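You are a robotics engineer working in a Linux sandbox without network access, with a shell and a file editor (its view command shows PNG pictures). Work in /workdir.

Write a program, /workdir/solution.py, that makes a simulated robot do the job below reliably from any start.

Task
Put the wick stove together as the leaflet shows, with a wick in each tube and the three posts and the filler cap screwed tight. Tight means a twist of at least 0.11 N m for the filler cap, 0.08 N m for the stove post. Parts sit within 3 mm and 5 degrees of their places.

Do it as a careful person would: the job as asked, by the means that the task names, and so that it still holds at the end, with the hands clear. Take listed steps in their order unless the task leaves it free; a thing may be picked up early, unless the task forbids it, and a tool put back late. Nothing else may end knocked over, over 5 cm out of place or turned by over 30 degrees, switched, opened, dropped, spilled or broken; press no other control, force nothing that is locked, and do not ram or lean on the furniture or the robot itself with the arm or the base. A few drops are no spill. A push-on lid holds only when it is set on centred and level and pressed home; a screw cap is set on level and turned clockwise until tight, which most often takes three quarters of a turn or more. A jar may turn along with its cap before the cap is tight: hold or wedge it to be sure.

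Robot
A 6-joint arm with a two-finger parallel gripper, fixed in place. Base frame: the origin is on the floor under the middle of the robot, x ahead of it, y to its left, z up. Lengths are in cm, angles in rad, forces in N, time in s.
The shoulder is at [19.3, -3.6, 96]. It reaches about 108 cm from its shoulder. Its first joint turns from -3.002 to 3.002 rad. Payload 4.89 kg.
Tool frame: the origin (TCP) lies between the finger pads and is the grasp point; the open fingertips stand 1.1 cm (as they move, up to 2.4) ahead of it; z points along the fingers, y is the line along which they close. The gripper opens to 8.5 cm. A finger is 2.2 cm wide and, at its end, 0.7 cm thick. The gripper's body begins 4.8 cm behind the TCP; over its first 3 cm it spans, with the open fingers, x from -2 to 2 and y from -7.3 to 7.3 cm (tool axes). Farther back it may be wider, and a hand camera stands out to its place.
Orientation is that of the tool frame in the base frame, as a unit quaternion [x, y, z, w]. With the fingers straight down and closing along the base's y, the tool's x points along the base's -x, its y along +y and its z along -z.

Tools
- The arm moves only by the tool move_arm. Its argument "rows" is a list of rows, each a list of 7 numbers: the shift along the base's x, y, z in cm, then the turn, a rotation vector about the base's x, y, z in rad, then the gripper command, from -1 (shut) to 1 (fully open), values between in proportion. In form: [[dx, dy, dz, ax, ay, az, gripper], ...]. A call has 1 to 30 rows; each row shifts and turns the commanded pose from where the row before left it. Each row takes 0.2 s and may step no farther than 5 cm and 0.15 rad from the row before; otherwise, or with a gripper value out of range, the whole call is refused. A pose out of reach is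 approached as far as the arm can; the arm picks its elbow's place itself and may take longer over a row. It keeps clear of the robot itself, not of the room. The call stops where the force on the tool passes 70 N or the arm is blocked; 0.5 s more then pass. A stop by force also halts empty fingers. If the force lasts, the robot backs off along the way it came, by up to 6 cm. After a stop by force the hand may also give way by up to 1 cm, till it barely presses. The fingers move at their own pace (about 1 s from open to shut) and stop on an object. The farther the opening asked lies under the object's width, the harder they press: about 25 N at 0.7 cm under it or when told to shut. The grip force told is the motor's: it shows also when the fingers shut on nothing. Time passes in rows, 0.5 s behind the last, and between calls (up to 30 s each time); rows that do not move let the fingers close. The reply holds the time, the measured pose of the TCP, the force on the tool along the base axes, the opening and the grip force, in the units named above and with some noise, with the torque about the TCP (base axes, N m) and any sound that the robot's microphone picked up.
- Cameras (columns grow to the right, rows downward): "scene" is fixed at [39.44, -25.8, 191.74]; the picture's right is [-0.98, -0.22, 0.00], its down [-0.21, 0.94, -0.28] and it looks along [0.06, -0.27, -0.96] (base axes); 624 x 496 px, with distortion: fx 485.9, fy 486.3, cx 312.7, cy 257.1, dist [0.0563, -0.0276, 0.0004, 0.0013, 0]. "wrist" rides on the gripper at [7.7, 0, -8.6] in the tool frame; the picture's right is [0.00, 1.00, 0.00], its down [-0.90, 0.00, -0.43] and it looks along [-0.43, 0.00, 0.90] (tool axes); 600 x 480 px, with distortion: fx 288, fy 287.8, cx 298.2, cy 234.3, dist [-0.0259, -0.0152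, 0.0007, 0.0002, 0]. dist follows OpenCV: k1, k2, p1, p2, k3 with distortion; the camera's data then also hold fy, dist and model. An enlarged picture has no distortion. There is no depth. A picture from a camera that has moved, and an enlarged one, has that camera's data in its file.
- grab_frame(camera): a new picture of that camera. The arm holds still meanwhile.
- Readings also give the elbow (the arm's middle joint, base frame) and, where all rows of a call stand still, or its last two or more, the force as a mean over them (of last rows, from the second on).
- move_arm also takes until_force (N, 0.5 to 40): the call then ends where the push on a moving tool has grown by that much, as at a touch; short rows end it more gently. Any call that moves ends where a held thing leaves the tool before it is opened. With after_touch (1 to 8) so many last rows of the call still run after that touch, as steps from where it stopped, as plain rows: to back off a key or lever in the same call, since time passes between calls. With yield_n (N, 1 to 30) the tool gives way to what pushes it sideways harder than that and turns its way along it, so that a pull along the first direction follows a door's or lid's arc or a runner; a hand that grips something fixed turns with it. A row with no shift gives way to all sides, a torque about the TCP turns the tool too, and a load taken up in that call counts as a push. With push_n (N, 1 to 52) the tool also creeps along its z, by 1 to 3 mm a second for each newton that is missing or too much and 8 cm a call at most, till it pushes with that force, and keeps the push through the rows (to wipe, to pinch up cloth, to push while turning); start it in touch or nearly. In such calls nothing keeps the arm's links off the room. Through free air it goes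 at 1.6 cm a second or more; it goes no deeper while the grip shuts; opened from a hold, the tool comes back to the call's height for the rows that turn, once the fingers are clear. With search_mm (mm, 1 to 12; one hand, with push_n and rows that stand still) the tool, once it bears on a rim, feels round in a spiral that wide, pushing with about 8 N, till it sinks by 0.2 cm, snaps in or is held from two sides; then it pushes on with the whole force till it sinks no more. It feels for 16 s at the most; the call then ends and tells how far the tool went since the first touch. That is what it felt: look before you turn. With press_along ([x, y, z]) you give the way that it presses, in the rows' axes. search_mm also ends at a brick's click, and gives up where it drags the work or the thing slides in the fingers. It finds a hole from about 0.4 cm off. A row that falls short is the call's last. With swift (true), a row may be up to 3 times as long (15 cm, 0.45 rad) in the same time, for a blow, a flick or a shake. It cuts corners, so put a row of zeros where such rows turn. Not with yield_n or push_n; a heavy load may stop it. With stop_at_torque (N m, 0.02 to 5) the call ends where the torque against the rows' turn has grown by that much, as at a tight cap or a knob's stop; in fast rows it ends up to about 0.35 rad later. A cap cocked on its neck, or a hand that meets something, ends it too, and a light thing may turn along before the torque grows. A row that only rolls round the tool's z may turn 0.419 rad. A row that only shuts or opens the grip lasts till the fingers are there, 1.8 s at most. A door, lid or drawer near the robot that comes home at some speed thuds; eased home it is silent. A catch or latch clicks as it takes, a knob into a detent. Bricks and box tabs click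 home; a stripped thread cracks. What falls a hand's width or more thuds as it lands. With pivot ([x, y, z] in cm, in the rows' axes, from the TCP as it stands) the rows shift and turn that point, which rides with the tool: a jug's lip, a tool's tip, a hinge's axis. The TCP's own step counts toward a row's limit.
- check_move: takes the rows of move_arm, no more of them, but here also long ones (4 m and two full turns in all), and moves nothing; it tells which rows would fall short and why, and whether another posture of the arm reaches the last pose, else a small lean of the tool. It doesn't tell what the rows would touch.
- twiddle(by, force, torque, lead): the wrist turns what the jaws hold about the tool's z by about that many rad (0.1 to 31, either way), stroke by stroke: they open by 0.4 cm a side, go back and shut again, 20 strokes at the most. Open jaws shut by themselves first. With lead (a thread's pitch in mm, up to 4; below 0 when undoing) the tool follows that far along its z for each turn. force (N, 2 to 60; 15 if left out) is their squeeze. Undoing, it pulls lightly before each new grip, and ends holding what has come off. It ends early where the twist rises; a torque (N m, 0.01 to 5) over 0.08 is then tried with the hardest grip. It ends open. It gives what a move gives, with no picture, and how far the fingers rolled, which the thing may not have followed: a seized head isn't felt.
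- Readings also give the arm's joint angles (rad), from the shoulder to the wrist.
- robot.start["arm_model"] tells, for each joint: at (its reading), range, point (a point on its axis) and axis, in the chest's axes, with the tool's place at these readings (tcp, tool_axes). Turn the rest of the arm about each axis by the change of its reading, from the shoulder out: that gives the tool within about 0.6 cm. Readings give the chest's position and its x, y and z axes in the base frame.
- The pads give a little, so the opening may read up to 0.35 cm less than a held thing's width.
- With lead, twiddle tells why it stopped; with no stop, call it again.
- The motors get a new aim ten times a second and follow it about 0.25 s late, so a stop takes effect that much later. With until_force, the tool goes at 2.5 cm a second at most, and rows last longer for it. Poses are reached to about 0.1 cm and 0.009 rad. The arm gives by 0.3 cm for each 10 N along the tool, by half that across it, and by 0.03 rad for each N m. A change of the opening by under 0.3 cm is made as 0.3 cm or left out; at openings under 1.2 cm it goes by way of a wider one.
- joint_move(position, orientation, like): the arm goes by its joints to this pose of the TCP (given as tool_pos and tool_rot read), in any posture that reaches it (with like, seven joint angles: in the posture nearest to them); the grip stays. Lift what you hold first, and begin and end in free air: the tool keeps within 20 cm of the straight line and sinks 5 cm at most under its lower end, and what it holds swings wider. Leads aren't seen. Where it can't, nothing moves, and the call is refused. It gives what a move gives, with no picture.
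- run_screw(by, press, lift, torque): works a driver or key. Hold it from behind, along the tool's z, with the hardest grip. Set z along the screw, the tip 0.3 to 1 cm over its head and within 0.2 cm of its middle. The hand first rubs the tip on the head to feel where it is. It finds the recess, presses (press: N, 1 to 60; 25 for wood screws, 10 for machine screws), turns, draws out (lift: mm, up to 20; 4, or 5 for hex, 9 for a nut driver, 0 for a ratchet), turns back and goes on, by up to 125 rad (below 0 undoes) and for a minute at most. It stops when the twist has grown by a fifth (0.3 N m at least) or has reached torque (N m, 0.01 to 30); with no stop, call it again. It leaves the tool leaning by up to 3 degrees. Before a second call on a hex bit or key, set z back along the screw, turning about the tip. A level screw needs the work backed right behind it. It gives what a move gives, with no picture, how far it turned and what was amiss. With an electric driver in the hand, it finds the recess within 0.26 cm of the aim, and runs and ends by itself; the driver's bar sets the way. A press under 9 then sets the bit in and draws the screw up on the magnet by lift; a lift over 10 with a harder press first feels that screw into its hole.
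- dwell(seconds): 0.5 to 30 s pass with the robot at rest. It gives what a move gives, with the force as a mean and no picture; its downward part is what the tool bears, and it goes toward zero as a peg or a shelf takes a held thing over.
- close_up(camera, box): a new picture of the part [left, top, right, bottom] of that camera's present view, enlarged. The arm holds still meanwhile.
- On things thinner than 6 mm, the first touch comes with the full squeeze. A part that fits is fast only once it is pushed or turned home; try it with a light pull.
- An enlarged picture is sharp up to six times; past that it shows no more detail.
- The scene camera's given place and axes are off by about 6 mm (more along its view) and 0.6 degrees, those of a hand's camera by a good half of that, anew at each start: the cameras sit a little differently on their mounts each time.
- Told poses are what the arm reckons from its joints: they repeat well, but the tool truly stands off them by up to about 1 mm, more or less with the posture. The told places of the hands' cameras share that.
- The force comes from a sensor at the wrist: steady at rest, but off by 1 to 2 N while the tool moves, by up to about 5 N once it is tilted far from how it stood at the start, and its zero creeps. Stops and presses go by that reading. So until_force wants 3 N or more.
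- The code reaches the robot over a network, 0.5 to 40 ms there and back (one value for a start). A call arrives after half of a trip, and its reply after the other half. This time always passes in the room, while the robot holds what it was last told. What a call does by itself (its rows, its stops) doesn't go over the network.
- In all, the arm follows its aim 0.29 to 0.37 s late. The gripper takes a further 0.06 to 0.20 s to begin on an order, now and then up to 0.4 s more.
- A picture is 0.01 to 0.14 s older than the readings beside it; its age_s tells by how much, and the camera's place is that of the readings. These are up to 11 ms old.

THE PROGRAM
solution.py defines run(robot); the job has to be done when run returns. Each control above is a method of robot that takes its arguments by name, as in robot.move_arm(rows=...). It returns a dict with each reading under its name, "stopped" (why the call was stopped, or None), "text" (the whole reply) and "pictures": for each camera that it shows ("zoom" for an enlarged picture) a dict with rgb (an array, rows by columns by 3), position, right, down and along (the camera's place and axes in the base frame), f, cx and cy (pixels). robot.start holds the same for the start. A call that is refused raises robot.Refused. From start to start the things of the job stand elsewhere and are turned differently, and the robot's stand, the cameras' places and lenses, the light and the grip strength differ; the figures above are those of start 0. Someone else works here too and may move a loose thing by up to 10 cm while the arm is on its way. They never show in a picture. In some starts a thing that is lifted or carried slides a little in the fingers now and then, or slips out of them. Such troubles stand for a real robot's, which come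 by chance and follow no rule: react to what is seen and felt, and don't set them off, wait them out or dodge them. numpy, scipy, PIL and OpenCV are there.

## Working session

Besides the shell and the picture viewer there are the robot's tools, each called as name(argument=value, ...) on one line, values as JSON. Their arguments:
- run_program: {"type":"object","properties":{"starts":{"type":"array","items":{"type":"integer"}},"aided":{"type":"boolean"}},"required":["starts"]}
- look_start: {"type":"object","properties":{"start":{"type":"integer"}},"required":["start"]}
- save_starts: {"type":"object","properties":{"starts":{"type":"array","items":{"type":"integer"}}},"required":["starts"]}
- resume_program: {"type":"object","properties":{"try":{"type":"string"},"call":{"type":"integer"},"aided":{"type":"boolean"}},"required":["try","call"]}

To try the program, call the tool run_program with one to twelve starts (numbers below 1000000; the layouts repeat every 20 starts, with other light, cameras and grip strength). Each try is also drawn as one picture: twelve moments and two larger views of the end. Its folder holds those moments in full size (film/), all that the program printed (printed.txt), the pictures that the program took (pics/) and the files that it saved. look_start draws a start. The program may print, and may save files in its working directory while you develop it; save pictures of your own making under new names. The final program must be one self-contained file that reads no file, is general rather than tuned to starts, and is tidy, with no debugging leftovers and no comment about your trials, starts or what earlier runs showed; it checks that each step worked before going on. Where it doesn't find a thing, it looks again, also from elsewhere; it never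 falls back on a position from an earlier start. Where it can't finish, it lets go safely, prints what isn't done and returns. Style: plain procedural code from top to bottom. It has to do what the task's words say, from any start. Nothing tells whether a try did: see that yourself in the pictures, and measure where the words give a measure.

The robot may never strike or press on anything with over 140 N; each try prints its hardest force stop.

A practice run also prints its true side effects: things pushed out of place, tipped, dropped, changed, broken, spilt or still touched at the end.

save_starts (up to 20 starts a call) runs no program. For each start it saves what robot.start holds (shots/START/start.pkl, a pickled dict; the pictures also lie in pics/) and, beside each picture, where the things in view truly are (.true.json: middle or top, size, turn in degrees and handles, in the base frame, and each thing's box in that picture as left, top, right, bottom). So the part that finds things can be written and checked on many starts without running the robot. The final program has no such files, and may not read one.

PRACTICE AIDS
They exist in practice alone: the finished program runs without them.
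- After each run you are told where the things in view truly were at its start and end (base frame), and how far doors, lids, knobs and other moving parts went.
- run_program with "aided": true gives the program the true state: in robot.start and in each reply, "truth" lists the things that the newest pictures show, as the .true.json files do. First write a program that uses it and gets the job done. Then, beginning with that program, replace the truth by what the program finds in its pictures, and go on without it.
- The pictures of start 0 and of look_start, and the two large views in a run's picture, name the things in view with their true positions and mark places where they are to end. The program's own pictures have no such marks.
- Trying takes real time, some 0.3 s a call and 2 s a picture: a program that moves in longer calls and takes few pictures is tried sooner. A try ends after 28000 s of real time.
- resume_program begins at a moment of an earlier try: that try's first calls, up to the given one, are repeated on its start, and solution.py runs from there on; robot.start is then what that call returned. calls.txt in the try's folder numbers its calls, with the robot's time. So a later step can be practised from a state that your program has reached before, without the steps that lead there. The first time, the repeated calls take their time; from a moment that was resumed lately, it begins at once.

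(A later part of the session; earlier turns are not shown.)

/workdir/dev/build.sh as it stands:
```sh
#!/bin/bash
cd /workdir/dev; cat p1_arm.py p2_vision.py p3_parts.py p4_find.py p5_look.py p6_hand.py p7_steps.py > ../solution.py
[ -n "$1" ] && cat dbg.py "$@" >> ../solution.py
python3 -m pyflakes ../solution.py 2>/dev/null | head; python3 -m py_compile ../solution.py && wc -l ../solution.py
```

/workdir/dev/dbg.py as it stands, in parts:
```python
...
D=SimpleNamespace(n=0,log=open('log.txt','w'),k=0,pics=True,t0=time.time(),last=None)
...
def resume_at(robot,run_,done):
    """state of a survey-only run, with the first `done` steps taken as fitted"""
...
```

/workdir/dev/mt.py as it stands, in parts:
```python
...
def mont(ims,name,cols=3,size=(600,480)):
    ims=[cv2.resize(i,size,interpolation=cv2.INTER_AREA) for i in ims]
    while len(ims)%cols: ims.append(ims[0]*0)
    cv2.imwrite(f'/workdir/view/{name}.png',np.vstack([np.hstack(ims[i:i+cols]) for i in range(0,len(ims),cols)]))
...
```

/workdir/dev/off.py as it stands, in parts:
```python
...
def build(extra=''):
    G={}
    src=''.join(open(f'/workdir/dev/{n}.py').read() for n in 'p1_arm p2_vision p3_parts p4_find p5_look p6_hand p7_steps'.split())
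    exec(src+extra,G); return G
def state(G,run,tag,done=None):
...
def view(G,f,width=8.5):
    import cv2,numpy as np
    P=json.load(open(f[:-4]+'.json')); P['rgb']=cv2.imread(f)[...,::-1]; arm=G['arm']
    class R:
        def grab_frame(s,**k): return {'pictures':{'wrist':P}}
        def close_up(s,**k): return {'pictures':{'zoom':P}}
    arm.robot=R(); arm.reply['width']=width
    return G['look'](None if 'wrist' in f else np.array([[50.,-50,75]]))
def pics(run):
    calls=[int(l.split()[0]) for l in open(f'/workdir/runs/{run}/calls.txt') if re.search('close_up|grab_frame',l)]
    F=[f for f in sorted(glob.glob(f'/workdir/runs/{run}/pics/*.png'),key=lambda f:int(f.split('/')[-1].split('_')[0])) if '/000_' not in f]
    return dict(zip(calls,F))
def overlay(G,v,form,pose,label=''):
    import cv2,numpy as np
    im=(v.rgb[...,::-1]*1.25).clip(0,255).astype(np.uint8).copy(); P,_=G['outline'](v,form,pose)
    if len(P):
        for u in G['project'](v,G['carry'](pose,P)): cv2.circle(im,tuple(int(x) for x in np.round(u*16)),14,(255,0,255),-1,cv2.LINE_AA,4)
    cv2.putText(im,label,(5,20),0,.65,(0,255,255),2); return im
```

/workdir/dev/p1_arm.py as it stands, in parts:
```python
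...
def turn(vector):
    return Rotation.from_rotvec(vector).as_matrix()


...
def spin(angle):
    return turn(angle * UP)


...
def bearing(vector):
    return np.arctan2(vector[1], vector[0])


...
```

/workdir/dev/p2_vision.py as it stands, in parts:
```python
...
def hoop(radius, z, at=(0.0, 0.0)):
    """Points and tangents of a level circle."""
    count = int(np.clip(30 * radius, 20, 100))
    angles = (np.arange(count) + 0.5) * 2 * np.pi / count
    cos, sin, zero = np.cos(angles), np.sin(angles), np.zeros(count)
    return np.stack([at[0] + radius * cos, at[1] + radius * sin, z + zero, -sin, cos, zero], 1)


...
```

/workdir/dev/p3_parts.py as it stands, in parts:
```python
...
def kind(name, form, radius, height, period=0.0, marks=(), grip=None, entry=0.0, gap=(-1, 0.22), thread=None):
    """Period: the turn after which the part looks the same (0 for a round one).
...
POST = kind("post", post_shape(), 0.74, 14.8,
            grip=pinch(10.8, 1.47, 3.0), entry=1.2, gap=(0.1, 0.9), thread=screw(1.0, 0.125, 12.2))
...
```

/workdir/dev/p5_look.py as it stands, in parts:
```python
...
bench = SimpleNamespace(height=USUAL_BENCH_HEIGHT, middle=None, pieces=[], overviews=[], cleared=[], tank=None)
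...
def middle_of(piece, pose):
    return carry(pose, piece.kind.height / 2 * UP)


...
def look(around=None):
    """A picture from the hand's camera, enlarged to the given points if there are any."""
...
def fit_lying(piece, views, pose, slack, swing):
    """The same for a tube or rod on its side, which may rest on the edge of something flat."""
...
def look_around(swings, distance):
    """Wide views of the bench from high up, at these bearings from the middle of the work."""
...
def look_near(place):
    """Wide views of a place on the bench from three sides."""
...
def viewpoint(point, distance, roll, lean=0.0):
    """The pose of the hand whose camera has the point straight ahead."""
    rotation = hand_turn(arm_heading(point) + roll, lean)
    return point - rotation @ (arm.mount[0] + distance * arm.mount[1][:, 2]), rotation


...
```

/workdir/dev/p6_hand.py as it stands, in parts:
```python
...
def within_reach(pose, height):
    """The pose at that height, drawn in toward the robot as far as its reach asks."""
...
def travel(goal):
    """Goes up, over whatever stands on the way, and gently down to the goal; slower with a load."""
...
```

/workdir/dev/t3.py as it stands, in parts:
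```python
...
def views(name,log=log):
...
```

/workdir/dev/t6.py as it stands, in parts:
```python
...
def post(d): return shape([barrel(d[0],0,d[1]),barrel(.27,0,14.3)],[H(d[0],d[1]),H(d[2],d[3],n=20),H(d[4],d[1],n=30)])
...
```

```bash
cd /workdir; for f in e60 e61 e62 e70 e72 e74 inj e0; do echo "## $f"; cat dev/$f.py; done; grep -h -B0 "check_hold post" runs/068_start8[0-3]/log.txt | cut -c1-190 | head -60
```

```text
## e60
def run(robot):
    robot=Proxy(robot); D.pics=False
    left=lay_out(); wake(robot); survey(robot); save_state('survey')
    for k in (RING,):
        p=of_kind(k)[0]
        for i in range(6):
            try:
                reach_round(p); set_opening(0)
                r=arm.reply; print(k.name,i,'t %.0f'%r['clock'],'w',r['width'],'f',r['finger_force'],'F',r['ft_force'],'lean %.2f'%np.arccos(min(1,-arm.pose[1][2,2])),end=' ')
                ok=lift_out(p); r=arm.reply; print('lifted',ok,'w',r['width'],'f',r['finger_force'],'F',r['ft_force'],'T',r['wrist_torque'],end=' ')
                if not ok: back_off(p); print(); continue
                h=arm.pose
                for j in range(3):
                    move(shifted(h,2*UP),h,step=.7); s=check_hold(p); print('%.2f/%.3f/%.2f'%(s,tilt_of(pose_of(p)),arm.reply['width']),end=' ')
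                stand,pose=p.home; hand=chain(pose,invert(p.pose)); move(shifted(hand,-.3*UP),step=.2,until_force=4); p.on,p.pose=p.home; back_off(p); print()
            except Trouble as t:
                print('   at t %.0f'%arm.reply['clock'], arm.reply['text'].replace('\n',' | ')[:600])
                if p.on is arm: p.on,p.pose=p.home; back_off(p)
## e61
def run(robot):
    robot=Proxy(robot); D.pics=False
    left=lay_out(); wake(robot); survey(robot); save_state('survey')
## e62
def run(robot):
    p=resume_at(robot,'057_start74',17)[0]; k=p.kind
    for i in range(6):
            try:
                reach_round(p); set_opening(0)
                r=arm.reply; print(k.name,i,'t %.0f'%r['clock'],'w',r['width'],'f',r['finger_force'],'F',r['ft_force'],'lean %.2f'%np.arccos(min(1,-arm.pose[1][2,2])),end=' ')
                ok=lift_out(p); r=arm.reply; print('lifted',ok,'w',r['width'],'f',r['finger_force'],'F',r['ft_force'],'T',r['wrist_torque'],end=' ')
                if not ok: back_off(p); print(); continue
                h=arm.pose
                for j in range(3):
                    move(shifted(h,2*UP),h,step=.7); s=check_hold(p); print('%.2f/%.3f/%.2f'%(s,tilt_of(pose_of(p)),arm.reply['width']),end=' ')
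                stand,pose=p.home; hand=chain(pose,invert(p.pose)); move(shifted(hand,-.3*UP),step=.2,until_force=4); p.on,p.pose=p.home; back_off(p); print()
            except Trouble as t:
                r=arm.reply; print('   at t %.0f'%r['clock'],r['tool_pos'],r['width'],r['finger_force'],r['stopped'])
                if p.on is arm: p.on,p.pose=p.home; back_off(p)
## e70
def run(robot):
    left=resume_at(robot,'058_start69',10); n=left[0]; bench.tank.facing=(bench.tank.pose[1],1.0)
    n.home=(None,n.pose); put(n,(np.array([*n.pose[0][:2],80.]),np.eye(3)),arm); arm.slipped=True
    try: install(n); print('installed')
    except Trouble as t: print('FAILED',t)
    look()
## e72
def run(robot):
    p=np.array(robot.start['tool_pos']); run_,tag=[(r,t) for r,t in CASES if np.linalg.norm(np.array(pickle.load(open(f'/workdir/runs/{r}/state_{t}.pkl','rb'))['arm']['reply']['tool_pos'])-p)<.3][0]
    left=resume(robot,run_,tag); D.pics=False; K=left[0].kind; seen=[]
    todo=[p for p in left if p.kind is K]
    for p,inj in zip(todo,[(1,.45),(0,.9),(1,.3),(1,.6),(0,.5),(1,.15),(1,.8),(1,.5)]):
        try:
            pick_up(p); INJ[0]=inj; bring(p)
        except Trouble as t:
            last=pose_of(p)[0]; p.on,p.pose=None,None; arm.grip=1.
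            look_near(np.array([*last[:2],bench.height]))
            T=[t for t in truth(K.name.split()[-1]) if t[1][1]-t[1][0]<16 and (t[2]>3 or abs(t[1][0]-73.5)>.15)]
            new=[t for t in T if not any(np.linalg.norm(np.array(t[0])-s)<.3 for s in seen)]; seen+=[np.array(t[0]) for t in new]
            print(inj,'from',last.round(1),'call',D.n,'->',[t for t in new if not(t[2]<1 and abs(t[1][0]-73)<.1 and t[1][1]-t[1][0]<3.5)])
    look_around((0.4,0,-0.4),1.0); save_state('end')
CASES=[('068_start80','s10'),('068_start83','s10'),('068_start80','s18'),('068_start83','s18'),('068_start86','s18')]
## e74
_search=search
def search(p):
    D.s+=1
    if D.s>5: raise Abort('gave up')
    return _search(p)
def run(robot):
    p=np.array(robot.start['tool_pos']); run_,tag=[(r,t) for r,t in CASES if np.linalg.norm(np.array(pickle.load(open(f'/workdir/runs/{r}/state_{t}.pkl','rb'))['arm']['reply']['tool_pos'])-p)<.3][0]
    left=resume(robot,run_,tag); K=left[0].kind; rng=np.random.default_rng(1)
    todo=[p for p in left if p.kind is K]
    for k,p in enumerate(todo):
        D.s=0; n=D.n; lean=(.4,.4,0)[k%3] if K is WICK else 0
        try:
            pick_up(p); at=of_kind(PLATE)[0].home[1][0]; at=at+(bench.tank.pose[0]-at)*.12+np.r_[rng.uniform(-2,2,2),0]
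            if K is POST: at=of_kind(MIDDLE)[0].home[1][0]
            R=hand_turn(arm_heading(at)+rng.uniform(-2,2),lean); foot=R@p.pose[0]
            travel((at+(1.5 if lean else .5)*UP-foot,R)); h=p.on; p.on=None; set_opening(3); move(shifted(arm.pose,6*UP)); p.on=h; arm.slipped=True
            install(p); print(lean,'OK',n,D.n,'searches',D.s)
        except (Trouble,Abort) as t:
            print(lean,'FAILED',n,D.n,t); p.on,p.pose=None,None; arm.grip=1.
            if K is WICK: print([t for t in truth('wick') if t[2]>3 or abs(t[1][0]-73)<.1 and t[1][1]>78])
CASES=[('068_start80','s10'),('068_start83','s10'),('068_start86','s10'),('068_start80','s18'),('068_start83','s18'),('068_start86','s18')]
## inj
_send=send; INJ=[None]
def send(rows,**o):
    if INJ[0] and riders(arm) and sys._getframe(2).f_code.co_name=='travel':
        leg,frac=INJ[0]
        if leg==0:
            k=int(frac*(len(rows)-1)); rows=[list(r) for r in rows[:k+2]]; g=2*(riders(arm)[0].kind.grip.width+1)/FULL_OPENING-1
            for r in rows[k:]: r[6]=g
            INJ[0]=None; arm.grip=g; p=riders(arm)[0]; h=p.on; p.on=None; _send(rows); p.on=h; arm.slipped=True
            raise Trouble('practice drop')
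        INJ[0]=(leg-1,frac)
    return _send(rows,**o)
## e0
[437]   fit#200 check_hold post q=0.75 n=121 [ 14.95  -73.183  77.299] d [0.083 0.029 0.007] [-0.001  0.004  0.   ] tilt 0.003
--
[442]   fit#201 check_hold post q=0.76 n=119 [ 38.515 -63.351  93.817] d [-0.012 -0.003  0.013] [ 0.001 -0.     0.   ] tilt 0.004
--
[445]   fit#203 check_hold post q=0.83 n=117 [ 38.481 -63.394  81.019] d [-0.003 -0.001 -0.011] [ 0. -0.  0.] tilt 0.003
--
[468]   fit#212 check_hold post q=0.82 n=116 [ 18.114 -69.299  77.317] d [ 0.039 -0.071  0.005] [ 0.     0.003 -0.   ] tilt 0.004
--
[473]   fit#213 check_hold post q=0.83 n=115 [ 52.079 -66.727  95.982] d [-0.015  0.055  0.002] [-0.004 -0.001  0.   ] tilt 0.007
--
[476]   fit#215 check_hold post q=0.78 n=115 [ 52.345 -66.929  81.065] d [ 0.176 -0.012  0.029] [0.001 0.015 0.   ] tilt 0.017
--
[483]   fit#218 check_hold post q=0.86 n=115 [ 52.293 -66.741  81.022] d [0.029 0.011 0.007] [-0.001  0.003  0.   ] tilt 0.004
--
[490]   fit#221 check_hold post q=0.81 n=115 [ 52.11  -66.724  81.046] d [-0.037  0.003  0.   ] [-0.    -0.003 -0.   ] tilt 0.005
--
[515]   fit#232 check_hold post q=0.77 n=117 [ 21.26  -65.435  77.289] d [ 0.027 -0.107  0.002] [-0.     0.004 -0.   ] tilt 0.005
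--
[520]   fit#233 check_hold post q=0.76 n=117 [ 48.552 -53.297  95.912] d [-0.011  0.046  0.009] [-0.004 -0.001 -0.   ] tilt 0.005
--
[523]   fit#235 check_hold post q=0.79 n=117 [ 48.414 -53.251  81.044] d [0.008 0.014 0.004] [-0.001  0.001 -0.   ] tilt 0.004
--
[466]   fit#204 check_hold post q=0.79 n=119 [ 34.914 -66.588  77.309] d [ 0.003 -0.015  0.005] [ 0.001  0.003 -0.   ] tilt 0.003
--
[471]   fit#205 check_hold post q=0.82 n=119 [ 50.163 -55.728  93.885] d [-0.001  0.021  0.008] [-0.002  0.     0.   ] tilt 0.004
--
[474]   fit#207 check_hold post q=0.87 n=119 [ 50.193 -55.831  81.108] d [-0.003  0.     0.002] [0. 0. 0.] tilt 0.005
--
[481]   fit#209 check_hold post q=0.87 n=119 [ 50.139 -55.748  81.101] d [-0.003  0.012  0.003] [-0.001  0.     0.   ] tilt 0.007
--
[506]   fit#218 check_hold post q=0.77 n=121 [ 38.706 -63.412  77.372] d [ 0.023  0.031 -0.002] [0.002 0.003 0.001] tilt 0.004
--
[511]   fit#219 check_hold post q=0.83 n=121 [ 63.678 -60.241  95.906] d [-0.021 -0.016  0.013] [ 0.001 -0.001 -0.   ] tilt 0.004
--
[514]   fit#221 check_hold post q=0.82 n=79 [ 63.523 -60.33   81.131] d [ 0.121 -0.014  0.019] [ 0.001  0.011 -0.   ] tilt 0.012
--
[537]   fit#232 check_hold post q=0.85 n=119 [ 42.529 -60.201  77.306] d [ 0.024 -0.007  0.   ] [ 0.001  0.003 -0.   ] tilt 0.003
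--
[542]   fit#233 check_hold post q=0.87 n=119 [ 60.777 -46.304  96.015] d [0.001 0.001 0.   ] [-0.  0. -0.] tilt 0.006
--
[545]   fit#235 check_hold post q=0.92 n=119 [ 60.864 -46.353  81.154] d [0.001 0.009 0.004] [-0.001  0.    -0.   ] tilt 0.006
--
[451]   fit#200 check_hold post q=0.84 n=116 [ 26.025 -68.531  77.261] d [0.023 0.004 0.002] [0.    0.004 0.   ] tilt 0.004
--
[456]   fit#201 check_hold post q=0.84 n=116 [ 49.233 -52.071  93.892] d [ 0.008  0.007 -0.003] [-0.     0.001 -0.   ] tilt 0.001
--
[459]   fit#203 check_hold post q=0.84 n=116 [ 49.372 -51.988  81.042] d [-0.013  0.002 -0.007] [-0.    -0.002 -0.   ] tilt 0.008
--
[483]   fit#212 check_hold post q=0.89 n=116 [ 29.31  -64.797  77.328] d [-0.017 -0.026  0.   ] [0.004 0.006 0.   ] tilt 0.007
--
[488]   fit#213 check_hold post q=0.90 n=116 [ 62.331 -57.202  95.94 ] d [-0.008  0.039  0.018] [-0.003  0.     0.   ] tilt 0.007
--
[491]   fit#215 check_hold post q=0.94 n=116 [ 62.497 -57.05   80.974] d [-0.002 -0.015 -0.003] [0.001 0.    0.   ] tilt 0.007
--
[517]   fit#224 check_hold post q=0.85 n=115 [ 32.598 -61.088  77.279] d [-0.005  0.026  0.001] [0.003 0.004 0.001] tilt 0.005
--
[522]   fit#225 check_hold post q=0.89 n=115 [ 60.324 -43.138  95.94 ] d [-0.004  0.002  0.005] [-0. -0.  0.] tilt 0.003
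--
[525]   fit#227 check_hold post q=0.95 n=114 [ 60.272 -43.108  81.001] d [-0.006  0.003 -0.005] [-0.    -0.001 -0.   ] tilt 0.003
--
```

```bash
cd /workdir; dev/build.sh e61.py; sed -n '440,500p' runs/075_start100/calls.txt | tr '\n' ';'
```

```text
1654 ../solution.py
440 747.4 s move_arm;441 747.4 s close_up;442 753.6 s move_arm;443 757.4 s move_arm;444 758.7 s move_arm;445 759.5 s move_arm;446 759.5 s close_up;447 759.6 s close_up;448 762.2 s move_arm;449 762.2 s close_up;450 762.2 s close_up;451 763.2 s move_arm;452 766.5 s move_arm;453 767.9 s move_arm;454 767.9 s close_up;455 769.1 s move_arm;456 770.7 s move_arm;457 771.6 s move_arm;458 772.4 s move_arm;459 773.3 s move_arm;460 845.8 s twiddle;461 847.5 s move_arm;462 848.3 s move_arm;463 848.3 s close_up;464 848.4 s close_up;465 850.1 s move_arm;466 852.0 s move_arm;467 856.3 s move_arm;468 856.3 s close_up;469 857.2 s move_arm;470 859.7 s move_arm;471 860.5 s move_arm;472 861.3 s move_arm;473 862.2 s move_arm;474 863.6 s move_arm;475 866.1 s move_arm;476 866.1 s close_up;477 872.9 s move_arm;478 875.3 s move_arm;479 878.5 s move_arm;480 878.5 s grab_frame;481 881.2 s move_arm;482 881.2 s grab_frame;483 886.1 s move_arm;484 886.1 s grab_frame;485 895.1 s move_arm;486 895.1 s grab_frame;487 897.1 s move_arm;488 897.1 s grab_frame;489 899.4 s move_arm;490 899.4 s grab_frame;491 910.6 s move_arm;492 910.6 s grab_frame;493 913.1 s move_arm;494 913.1 s grab_frame;495 916.2 s move_arm;496 916.2 s grab_frame;497 918.5 s move_arm;498 918.5 s grab_frame;499 930.3 s move_arm;500 930.3 s grab_frame;
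```

run_program(starts=[95,100], aided=true)

```text
start 95: the program ran to its end; ended at 58 s after 36 calls; force stops 0; side effects: none; picture: runs/076_start95/film.png
truly, at the start (base frame, cm): stove tank middle [51.0, -59.8, 77.6], turned -143.0 degrees; burner plate middle [69.8, -49.7, 74.4], turned -122.0 degrees; stiff wick middle [63.7, -32.3, 76.3], turned -138.0 degrees; stiff wick middle [61.0, -34.7, 76.3], turned -138.0 degrees; stiff wick middle [58.3, -37.1, 76.3], turned -138.0 degrees; stiff wick middle [55.6, -39.4, 76.3], turned -138.0 degrees; stiff wick middle [66.3, -35.1, 76.3], turned -138.0 degrees; stiff wick middle [63.6, -37.5, 76.3], turned -138.0 degrees; stiff wick middle [60.9, -39.9, 76.3], turned -138.0 degrees; stiff wick middle [58.2, -42.3, 76.3], turned -138.0 degrees; narrow chimney middle [70.1, -27.2, 76.5], turned -127.0 degrees; middle chimney middle [43.8, -84.6, 77.4], turned -78.0 degrees; green jacket middle [31.6, -100.5, 78.3], turned -175.0 degrees; flame spreader middle [11.9, -85.1, 74.5], turned 96.0 degrees; pan ring middle [86.1, -37.3, 74.2], turned -119.0 degrees; filler cap middle [43.4, -45.8, 73.8], turned 11.0 degrees
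truly, at the end (base frame, cm): stove tank middle [51.0, -59.8, 77.6], turned -143.0 degrees; burner plate middle [69.8, -49.7, 74.4], turned -122.0 degrees; stiff wick middle [63.7, -32.3, 76.3], turned -138.0 degrees; stiff wick middle [61.0, -34.7, 76.3], turned -138.0 degrees; stiff wick middle [58.3, -37.1, 76.3], turned -138.0 degrees; stiff wick middle [55.6, -39.4, 76.3], turned -138.0 degrees; stiff wick middle [66.3, -35.1, 76.3], turned -138.0 degrees; stiff wick middle [63.6, -37.5, 76.3], turned -138.0 degrees; stiff wick middle [60.9, -39.9, 76.3], turned -138.0 degrees; stiff wick middle [58.2, -42.3, 76.3], turned -138.0 degrees; narrow chimney middle [70.1, -27.2, 76.5], turned -127.0 degrees; middle chimney middle [43.8, -84.6, 77.4], turned -78.0 degrees; green jacket middle [31.6, -100.5, 78.3], turned -175.0 degrees; flame spreader middle [11.9, -85.1, 74.5], turned 96.0 degrees; pan ring middle [86.1, -37.3, 74.2], turned -119.0 degrees; filler cap middle [43.4, -45.8, 73.8], turned 11.0 degrees

start 100: the program ran to its end; ended at 58 s after 38 calls; force stops 0; side effects: none; picture: runs/076_start100/film.png
truly, at the start (base frame, cm): stove tank middle [46.3, -61.0, 77.6], turned -133.0 degrees; burner plate middle [60.8, -46.9, 74.4], turned -138.0 degrees; stiff wick middle [56.3, -29.4, 76.3], turned -142.0 degrees; stiff wick middle [53.4, -31.6, 76.3], turned -142.0 degrees; stiff wick middle [50.6, -33.8, 76.3], turned -142.0 degrees; stiff wick middle [47.7, -36.0, 76.3], turned -142.0 degrees; stiff wick middle [58.6, -32.4, 76.3], turned -142.0 degrees; stiff wick middle [55.8, -34.6, 76.3], turned -142.0 degrees; stiff wick middle [52.9, -36.8, 76.3], turned -142.0 degrees; stiff wick middle [50.1,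 -39.0, 76.3], turned -142.0 degrees; narrow chimney middle [64.5, -25.6, 76.5], turned -162.0 degrees; middle chimney middle [31.8, -73.2, 77.4], turned -134.0 degrees; green jacket middle [29.6, -96.9, 78.3], turned -94.0 degrees; flame spreader middle [8.0, -85.4, 74.5], turned -5.0 degrees; pan ring middle [78.1, -38.5, 74.2], turned -115.0 degrees; filler cap middle [54.2, -84.0, 73.8], turned -68.0 degrees
truly, at the end (base frame, cm): stove tank middle [46.3, -61.0, 77.6], turned -133.0 degrees; burner plate middle [60.8, -46.9, 74.4], turned -138.0 degrees; stiff wick middle [47.7, -36.0, 76.3], turned -142.0 degrees; stiff wick middle [55.8, -34.6, 76.3], turned -142.0 degrees; stiff wick middle [52.9, -36.8, 76.3], turned -142.0 degrees; stiff wick middle [50.1, -39.0, 76.3], turned -142.0 degrees; narrow chimney middle [64.5, -25.6, 76.5], turned -162.0 degrees; middle chimney middle [31.8, -73.2, 77.4], turned -134.0 degrees; green jacket middle [29.6, -96.9, 78.3], turned -94.0 degrees; flame spreader middle [8.0, -85.4, 74.5], turned -5.0 degrees; pan ring middle [78.1, -38.5, 74.2], turned -115.0 degrees; filler cap middle [54.2, -84.0, 73.8], turned -68.0 degrees; stove post middle [21.2, -65.4, 80.9], turned -129.0 degrees; stove post middle [18.0, -69.3, 80.9], turned -129.0 degrees; stove post middle [14.9, -73.2, 80.9], turned -129.0 degrees; wick block middle [53.2, -34.2, 74.3], turned -142.0 degrees
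```

```bash
cd /workdir; cat > dev/t27.py <<'E'
import sys; sys.path.insert(0,'/workdir/dev')
from off import *; from mt import mont
import off
np.set_printoptions(suppress=True,precision=3,linewidth=200)
G=build(); off.state(G,'076_start95','survey',15); P=pics('075_start95')
arm=G['arm']; B=G['bench']; steps=[p for p in B.pieces if p.kind.name=='post']; post=steps[1]
for i,p in enumerate(steps): p.seat=(G['STUDS'][i]+6.3*G['UP'],np.eye(3))
st=G['lay_out']; 
print([ (p.kind.name,p.seat is not None) for p in B.pieces][:3])
ims=[]; rf=G['refine']; last=[]
def refine(views,form,pose,spreads,axes=np.eye(3),reach=5.0,pivot=None):
    p,q=rf(views,form,pose,spreads,axes,reach,pivot)
    print('   q %.2f'%q,len(G['outline'](views[0],form,p)[0]),'low %.1f'%G['outline'](views[0],form,p)[0][:,2].min(),'d',axes.T@(p[0]-pose[0]),axes.T@G['turn_between'](pose[1],p[1])); ims.append(overlay(G,views[0],form,p,'%.2f'%q)); return p,q
G['refine']=refine; lk=G['look']
for c in (496,501,504,507,514,521,528):
    G['look']=lk; v=off.view(G,P[c],1.47); G['look']=lambda a=None:v
    if c==496:
        pose=G['pose_of'](post); G['put'](post,G['shifted'](pose,[0,0,4.]),arm); post.pose[0][1]=0
    print(c); G['check_hold'](post,fresh=c==496); print('   in hand',post.pose[0],post.pose[1][:,2],'foot',G['pose_of'](post)[0],'seat',G['seat_of'](post)[0])
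mont(ims[:6],'a',3)
E
python3 dev/t27.py
```

```text
[('tank', False), ('filler cap', True), ('flame spreader', True)]
496
   q 0.76 116 low 0.0 d [-0.037  0.073 -0.002] [-0.001  0.005  0.003]
   in hand [ 1.216  0.073 13.231] [-0.106 -0.004 -0.994] foot [ 24.822 -69.897  77.3  ] seat [ 55.834 -66.38   79.094]
501
   q 0.78 116 low 0.0 d [-0.039 -0.021  0.013] [ 0.002 -0.003 -0.001]
   in hand [ 1.177  0.053 13.245] [-0.103 -0.001 -0.995] foot [ 55.758 -66.377  95.863] seat [ 55.834 -66.38   79.094]
504
   q 0.63 76 low 6.1 d [ 0.03  -0.004  0.008] [ 0.     0.003 -0.   ]
   q 0.63 76 low 6.1 d [ 0.03  -0.004  0.008] [ 0.     0.003 -0.   ]
   q 0.73 75 low 6.5 d [-0.1    0.025  0.022] [-0.002 -0.008  0.002]
   in hand [ 1.688  0.078 13.374] [-0.155 -0.004 -0.988] foot [ 55.493 -66.163  80.942] seat [ 55.834 -66.38   79.094]
507
   q 0.73 73 low 7.0 d [-0.056 -0.007  0.011] [ 0.001 -0.004 -0.   ]
   in hand [ 1.688  0.078 13.374] [-0.155 -0.004 -0.988] foot [ 55.732 -66.253  80.962] seat [ 55.834 -66.38   79.094]
514
   q 0.71 75 low 6.5 d [-0.088 -0.015  0.011] [ 0.001 -0.007 -0.   ]
   in hand [ 1.688  0.078 13.374] [-0.155 -0.004 -0.988] foot [ 55.722 -66.392  81.056] seat [ 55.834 -66.38   79.094]
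521
   q 0.76 74 low 7.0 d [-0.093 -0.023  0.011] [ 0.002 -0.007 -0.001]
   in hand [ 1.688  0.078 13.374] [-0.155 -0.004 -0.988] foot [ 55.852 -66.381  80.995] seat [ 55.834 -66.38   79.094]
528
   q 0.70 74 low 7.0 d [-0.102 -0.027  0.009] [ 0.002 -0.008 -0.001]
   in hand [ 1.688  0.078 13.374] [-0.155 -0.004 -0.988] foot [ 55.713 -66.428  81.023] seat [ 55.834 -66.38   79.094]
```

```bash
cd /workdir; python3 - <<'E'
import sys; sys.path.insert(0,'/workdir/dev')
from off import *; from mt import mont; import cv2
P=pics('075_start100'); ims=[]
for c in (480,482,484,486,488,490):
    im=cv2.imread(P[c]); cv2.putText(im,str(c),(5,25),0,.9,(0,255,255),2); ims.append(im)
mont(ims,'a',3)
E
```

```text
(no output)
```

View /workdir/view/a.png

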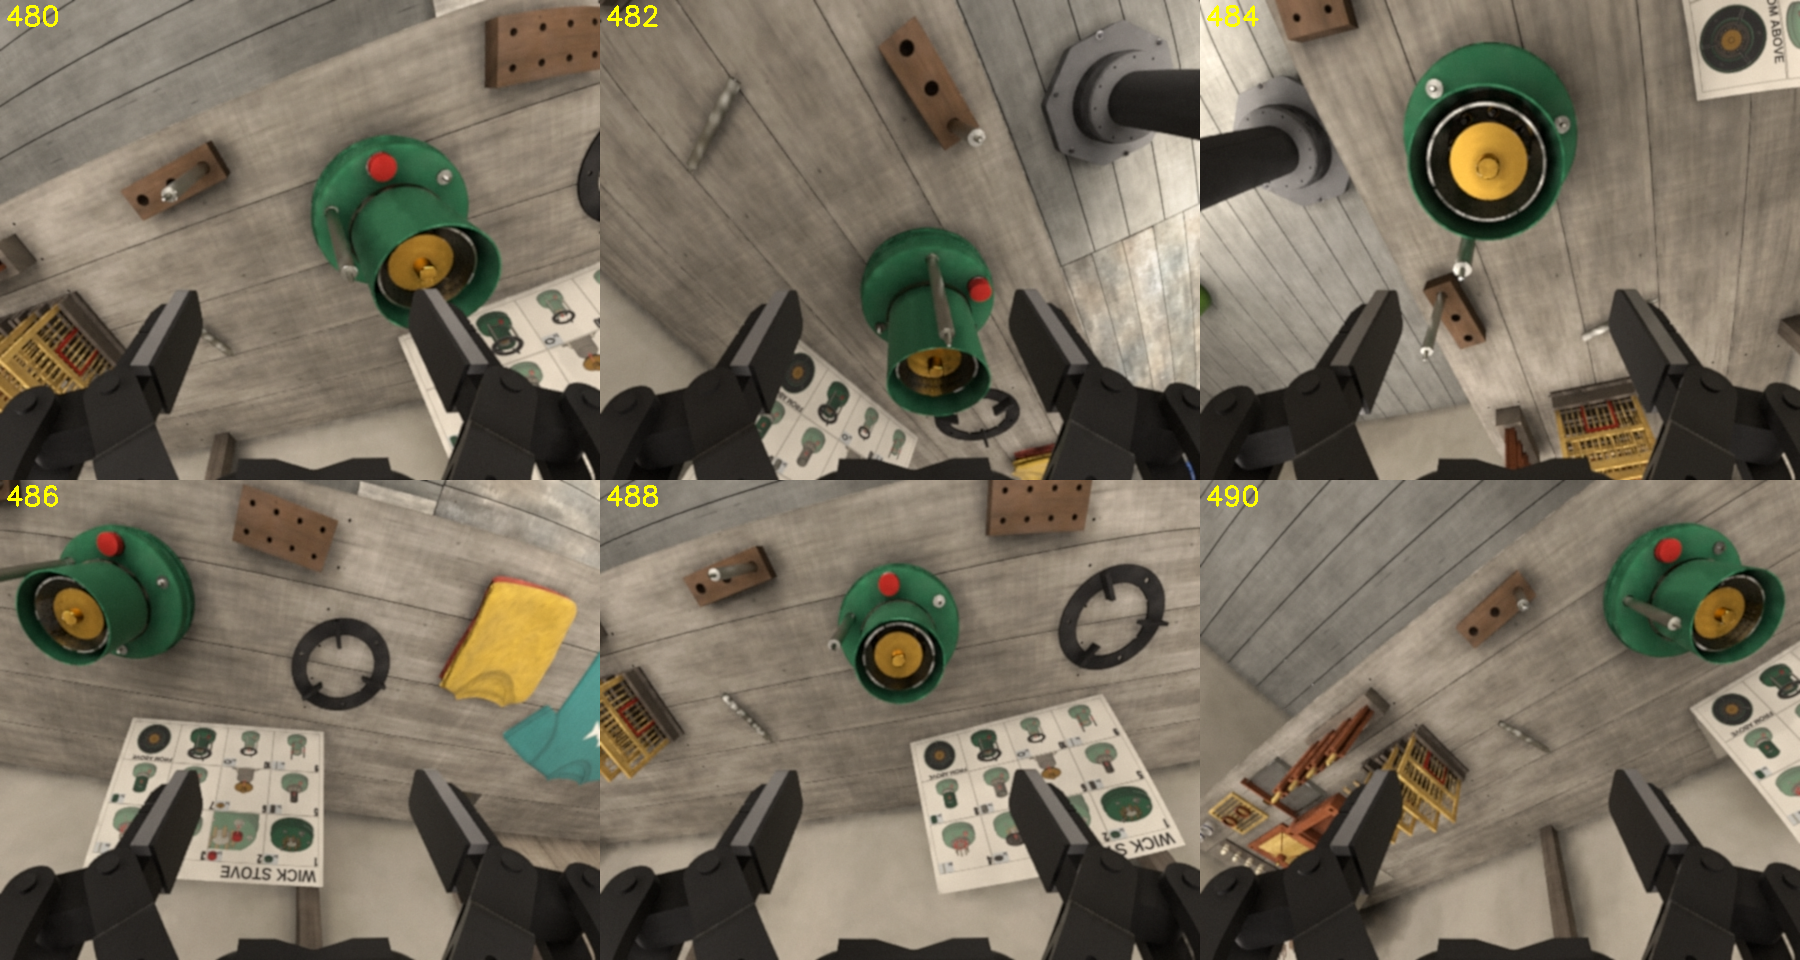

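```bash
cd /workdir; cat dev/ed.py; cat > dev/e76.py <<'E'
def run(robot):
    left=resume_at(robot,'076_start100',15); p=left[0]; D.pics=False; robot=arm.robot
    p.on,p.pose=None,None; arm.grip=1.; data=[]
    def keep(tag,v):
        T=[t for t in D.truth if 'post' in t['name'] and t['tilt']>30]
        pickle.dump((v,T),open(f'v_{tag}.pkl','wb')); print(tag,'%.0f'%arm.reply['clock'],T)
    at=np.array([29.8,-95.6,73.])
    robot.grab_frame(camera='scene')
    for k,v in enumerate(look_near(at)): keep(f'near{k}',v)
    robot.grab_frame(camera='scene')
    for k,roll in enumerate((0.2,1.3,-1.0)):
        travel(within_reach(viewpoint(at,24,roll),bench.height+16)); keep(f'wide{k}',look())
        keep(f'close{k}',look(at+hoop(9,0)[:,:3]))
    look_around((0.9,),0.8); robot.grab_frame(camera='scene')
E
dev/build.sh e76.py
```

```text
def sub(f,a,b):
    s=open(f).read(); assert s.count(a)==1,(f,s.count(a),a); open(f,'w').write(s.replace(a,b))
def fn(f,name,new):
    """replace a top-level def"""
    import re
    s=open(f).read(); m=re.search(r'^def '+name+r'\(.*?(?=^\S|\Z)',s,re.S|re.M) 
    i=s.index('def '+name+'(') if s.startswith('def '+name+'(') else s.index('\ndef '+name+'(')+1
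    m=re.compile(r'\n\n\n(?=\S)|\n*\Z').search(s,i)
    open(f,'w').write(s[:i]+new.strip('\n')+s[m.start():] if new.strip() else s[:i]+s[m.end():])
1665 ../solution.py
```

resume_program(try="075_start100", call=478, aided=true)

```text
start 100: the program ran to its end; ended at 925 s after 26 calls; force stops 0; side effects: none; picture: runs/077_start100/film.png
truly, at the start (base frame, cm): stove tank middle [46.3, -61.0, 77.6], turned -133.0 degrees; burner plate middle [60.8, -46.9, 74.4], turned -138.0 degrees; stiff wick middle [56.3, -29.4, 76.3], turned -142.0 degrees; stiff wick middle [53.4, -31.6, 76.3], turned -142.0 degrees; stiff wick middle [50.6, -33.8, 76.3], turned -142.0 degrees; stiff wick middle [47.7, -36.0, 76.3], turned -142.0 degrees; stiff wick middle [58.6, -32.4, 76.3], turned -142.0 degrees; stiff wick middle [55.8, -34.6, 76.3], turned -142.0 degrees; stiff wick middle [52.9, -36.8, 76.3], turned -142.0 degrees; stiff wick middle [50.1, -39.0, 76.3], turned -142.0 degrees; narrow chimney middle [64.5, -25.6, 76.5], turned -162.0 degrees; middle chimney middle [31.8, -73.2, 77.4], turned -134.0 degrees; green jacket middle [29.6, -96.9, 78.3], turned -94.0 degrees; flame spreader middle [8.0, -85.4, 74.5], turned -5.0 degrees; pan ring middle [78.1, -38.5, 74.2], turned -115.0 degrees; filler cap middle [54.2, -84.0, 73.8], turned -68.0 degrees
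truly, at the end (base frame, cm): stove tank middle [46.1, -61.1, 77.6], turned -136.0 degrees; burner plate middle [46.1, -61.2, 82.4], turned -90.0 degrees; narrow chimney middle [46.1, -61.2, 84.9], turned 78.0 degrees; middle chimney middle [46.1, -61.1, 85.8], turned -107.0 degrees; green jacket middle [46.2, -61.1, 86.7], turned -20.0 degrees; flame spreader middle [46.1, -61.2, 89.1], turned -6.0 degrees; pan ring middle [78.1, -38.5, 74.2], turned -115.0 degrees; filler cap middle [40.6, -55.3, 80.1], turned -107.0 degrees; stove post middle [21.2, -65.4, 80.9], turned -129.0 degrees; stove post middle [29.8, -95.6, 73.8], turned 66.0 degrees; stove post middle [38.1, -63.1, 86.7], turned 0.0 degrees
near0 886 [{'name': 'stove post', 'centre': [29.8, -95.6, 73.8], 'size': [1.5, 1.5, 14.8], 'yaw': 66.0, 'tilt': 90, 'foot_top_z': [72.7, 74.8]}]
near1 886 [{'name': 'stove post', 'centre': [29.8, -95.6, 73.8], 'size': [1.5, 1.5, 14.8], 'yaw': 66.0, 'tilt': 90, 'foot_top_z': [72.7, 74.8]}]
near2 886 [{'name': 'stove post', 'centre': [29.8, -95.6, 73.8], 'size': [1.5, 1.5, 14.8], 'yaw': 66.0, 'tilt': 90, 'foot_top_z': [72.7, 74.8]}]
wide0 896 [{'name': 'stove post', 'centre': [29.8, -95.6, 73.8], 'size': [1.5, 1.5, 14.8], 'yaw': 66.0, 'tilt': 90, 'foot_top_z': [72.7, 74.8]}]
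close0 896 [{'name': 'stove post', 'centre': [29.8, -95.6, 73.8], 'size': [1.5, 1.5, 14.8], 'yaw': 66.0, 'tilt': 90, 'foot_top_z': [72.7, 74.8]}]
wide1 906 [{'name': 'stove post', 'centre': [29.8, -95.6, 73.8], 'size': [1.5, 1.5, 14.8], 'yaw': 66.0, 'tilt': 90, 'foot_top_z': [72.7, 74.8]}]
close1 906 [{'name': 'stove post', 'centre': [29.8, -95.6, 73.8], 'size': [1.5, 1.5, 14.8], 'yaw': 66.0, 'tilt': 90, 'foot_top_z': [72.7, 74.8]}]
wide2 918 [{'name': 'stove post', 'centre': [29.8, -95.6, 73.8], 'size': [1.5, 1.5, 14.8], 'yaw': 66.0, 'tilt': 90, 'foot_top_z': [72.7, 74.8]}]
close2 918 [{'name': 'stove post', 'centre': [29.8, -95.6, 73.8], 'size': [1.5, 1.5, 14.8], 'yaw': 66.0, 'tilt': 90, 'foot_top_z': [72.7, 74.8]}]
```

```bash
cd /workdir; ls runs/077_start100/pics | tr '\n' ' '; python3 - <<'E'
import sys; sys.path.insert(0,'/workdir/dev')
from off import *; from mt import mont; import cv2
F=sorted(glob.glob('runs/077_start100/pics/*zoom.png'))+sorted(glob.glob('runs/077_start100/pics/*scene.png'))[-3:]
mont([cv2.imread(f) for f in F],'a',3,(624,496))
E
```

```text
522_scene.json 522_scene.png 524_wrist.json 524_wrist.png 526_wrist.json 526_wrist.png 528_wrist.json 528_wrist.png 529_scene.json 529_scene.png 532_wrist.json 532_wrist.png 533_zoom.json 533_zoom.png 537_wrist.json 537_wrist.png 538_zoom.json 538_zoom.png 542_wrist.json 542_wrist.png 543_zoom.json 543_zoom.png 546_wrist.json 546_wrist.png 547_scene.json 547_scene.png 
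```

View /workdir/view/a.png

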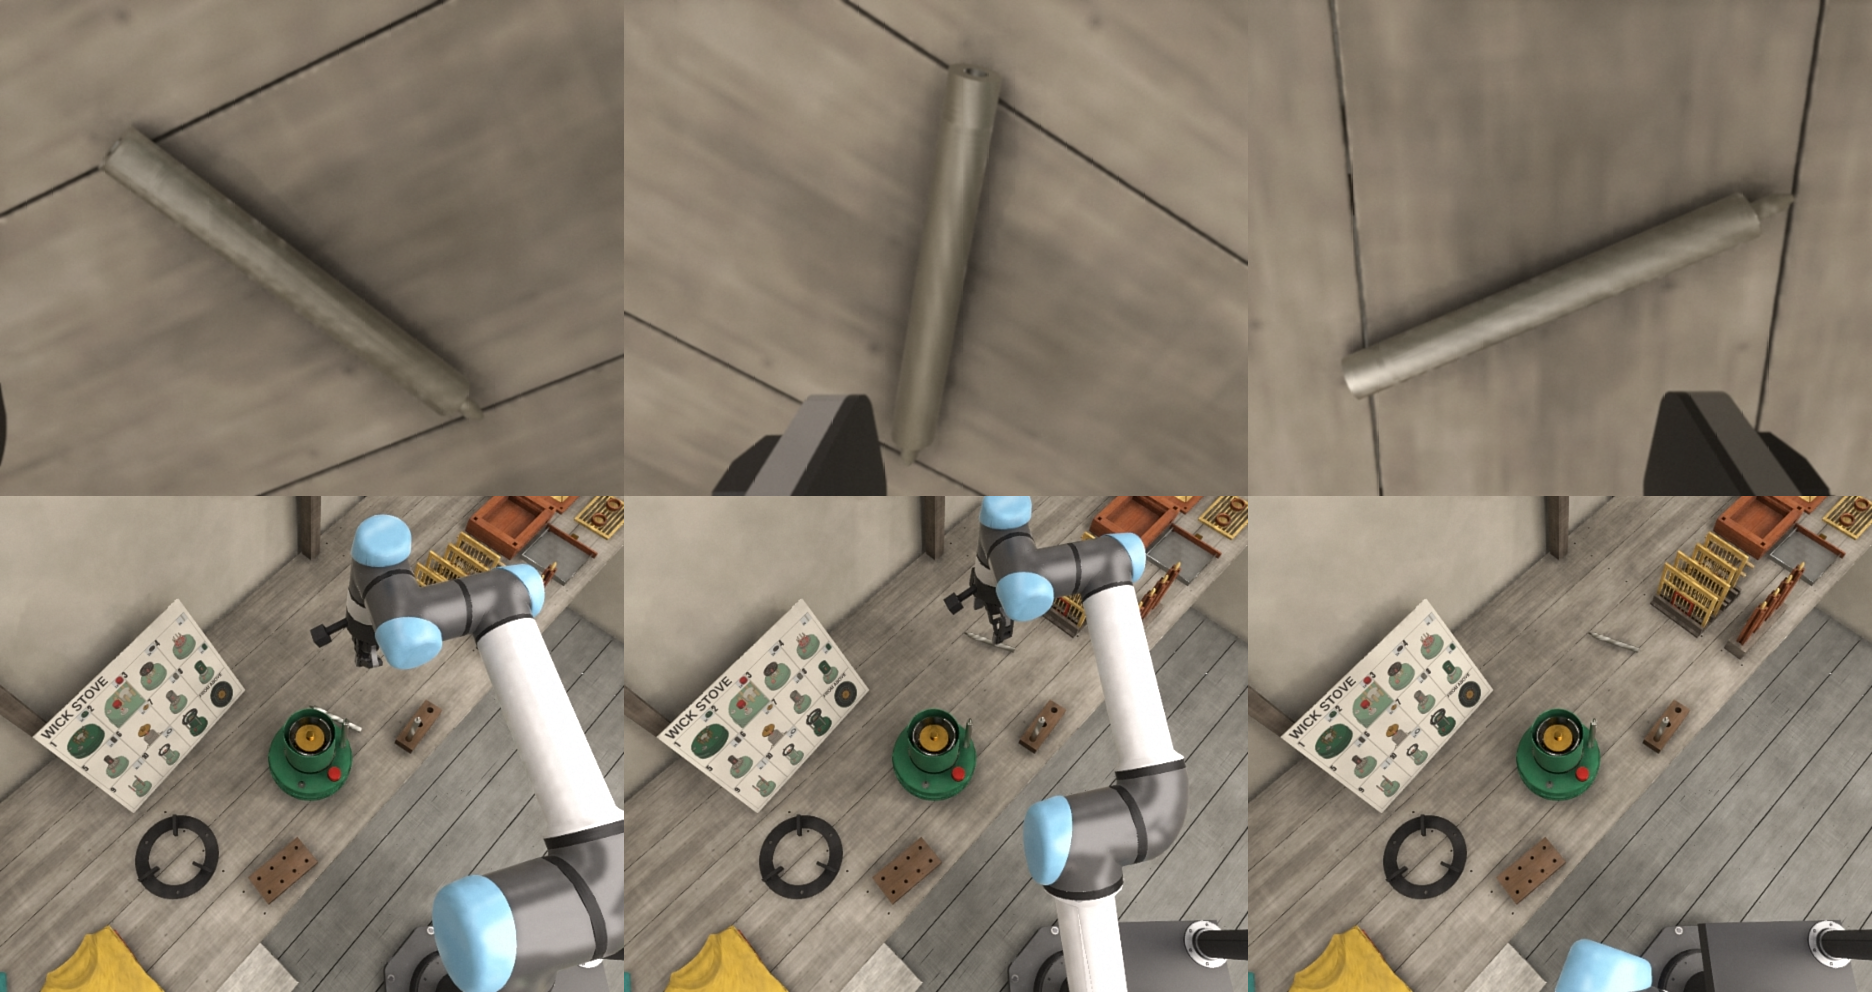

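```bash
cd /workdir; cat > dev/t28.py <<'E'
import sys; sys.path.insert(0,'/workdir/dev')
from off import *; from mt import mont
import off,time
np.set_printoptions(suppress=True,precision=3,linewidth=200)
G=build(); off.state(G,'076_start100','survey',15); globals().update({k:v for k,v in G.items() if k not in('view','state')})
post=[p for p in bench.pieces if p.kind is POST][1]; post.on=post.pose=None
L=lambda t:pickle.load(open(f'/workdir/runs/077_start100/v_{t}.pkl','rb'))[0]
ims=[]; mid=np.array([29.8,-95.6,bench.height+.735])
for tags in (['close0'],['close1'],['close2'],['wide0'],['near0','near1','near2'],['near1']):
    V=[L(t) for t in tags]
    for yaw in (0,np.pi):
        R=spin(yaw)@turn([0,np.pi/2,0]); t=time.time()
        pose,q=fit_lying(post,V,(mid+[1,-1,0]-7.4*R[:,2],R),4.2,np.pi/2)
        pose2,q2=fit_lying(post,V,pose,.9,.08)
        print(tags,yaw,'%.2f'%q,middle_of(post,pose),'%.2f'%bearing(pose[1][:,2]),'|','%.2f'%q2,middle_of(post,pose2),'%.2f'%bearing(pose2[1][:,2]),'%.2fs'%(time.time()-t))
        ims.append(overlay(G,V[0],POST.form,pose2,'%.2f'%q2))
mont(ims[:6],'a',3)
E
python3 dev/t28.py
```

```text
['close0'] 0 0.39 [ 30.016 -95.5    73.527] -0.39 | 0.45 [ 29.876 -95.42   73.511] -0.39 0.30s
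['close0'] 3.141592653589793 0.25 [ 28.651 -94.8    73.55 ] 2.75 | 0.33 [ 28.711 -94.898  73.553] 2.75 0.33s
['close1'] 0 0.34 [ 29.823 -95.546  73.554] -0.48 | 0.27 [ 29.65  -95.998  73.549] -0.42 0.31s
['close1'] 3.141592653589793 0.26 [ 30.112 -95.515  73.541] 2.76 | 0.24 [ 30.111 -95.517  73.543] 2.76 0.32s
['close2'] 0 0.39 [ 29.9   -95.415  73.555] -0.39 | 0.37 [ 29.893 -95.418  73.565] -0.39 0.32s
['close2'] 3.141592653589793 0.39 [ 29.652 -95.431  73.511] 2.74 | 0.40 [ 29.637 -95.468  73.522] 2.77 0.29s
['wide0'] 0 0.48 [ 29.556 -95.834  73.549] -0.38 | 0.40 [ 29.454 -95.832  73.544] -0.44 0.28s
['wide0'] 3.141592653589793 0.10 [  27.011 -100.77    73.54 ] 3.13 | 0.16 [ 27.378 -99.785  73.538] -3.06 0.31s
['near0', 'near1', 'near2'] 0 0.42 [ 29.614 -95.855  73.554] -0.40 | 0.36 [ 29.675 -95.681  73.574] -0.41 0.95s
['near0', 'near1', 'near2'] 3.141592653589793 0.40 [ 29.456 -95.347  73.535] 2.76 | 0.39 [ 29.49  -95.284  73.512] 2.75 1.09s
['near1'] 0 0.45 [ 29.733 -95.544  73.547] -0.41 | 0.47 [ 29.737 -95.549  73.552] -0.41 0.27s
['near1'] 3.141592653589793 0.47 [ 29.822 -96.022  73.545] 2.69 | 0.46 [ 29.841 -96.03   73.549] 2.69 0.29s
```

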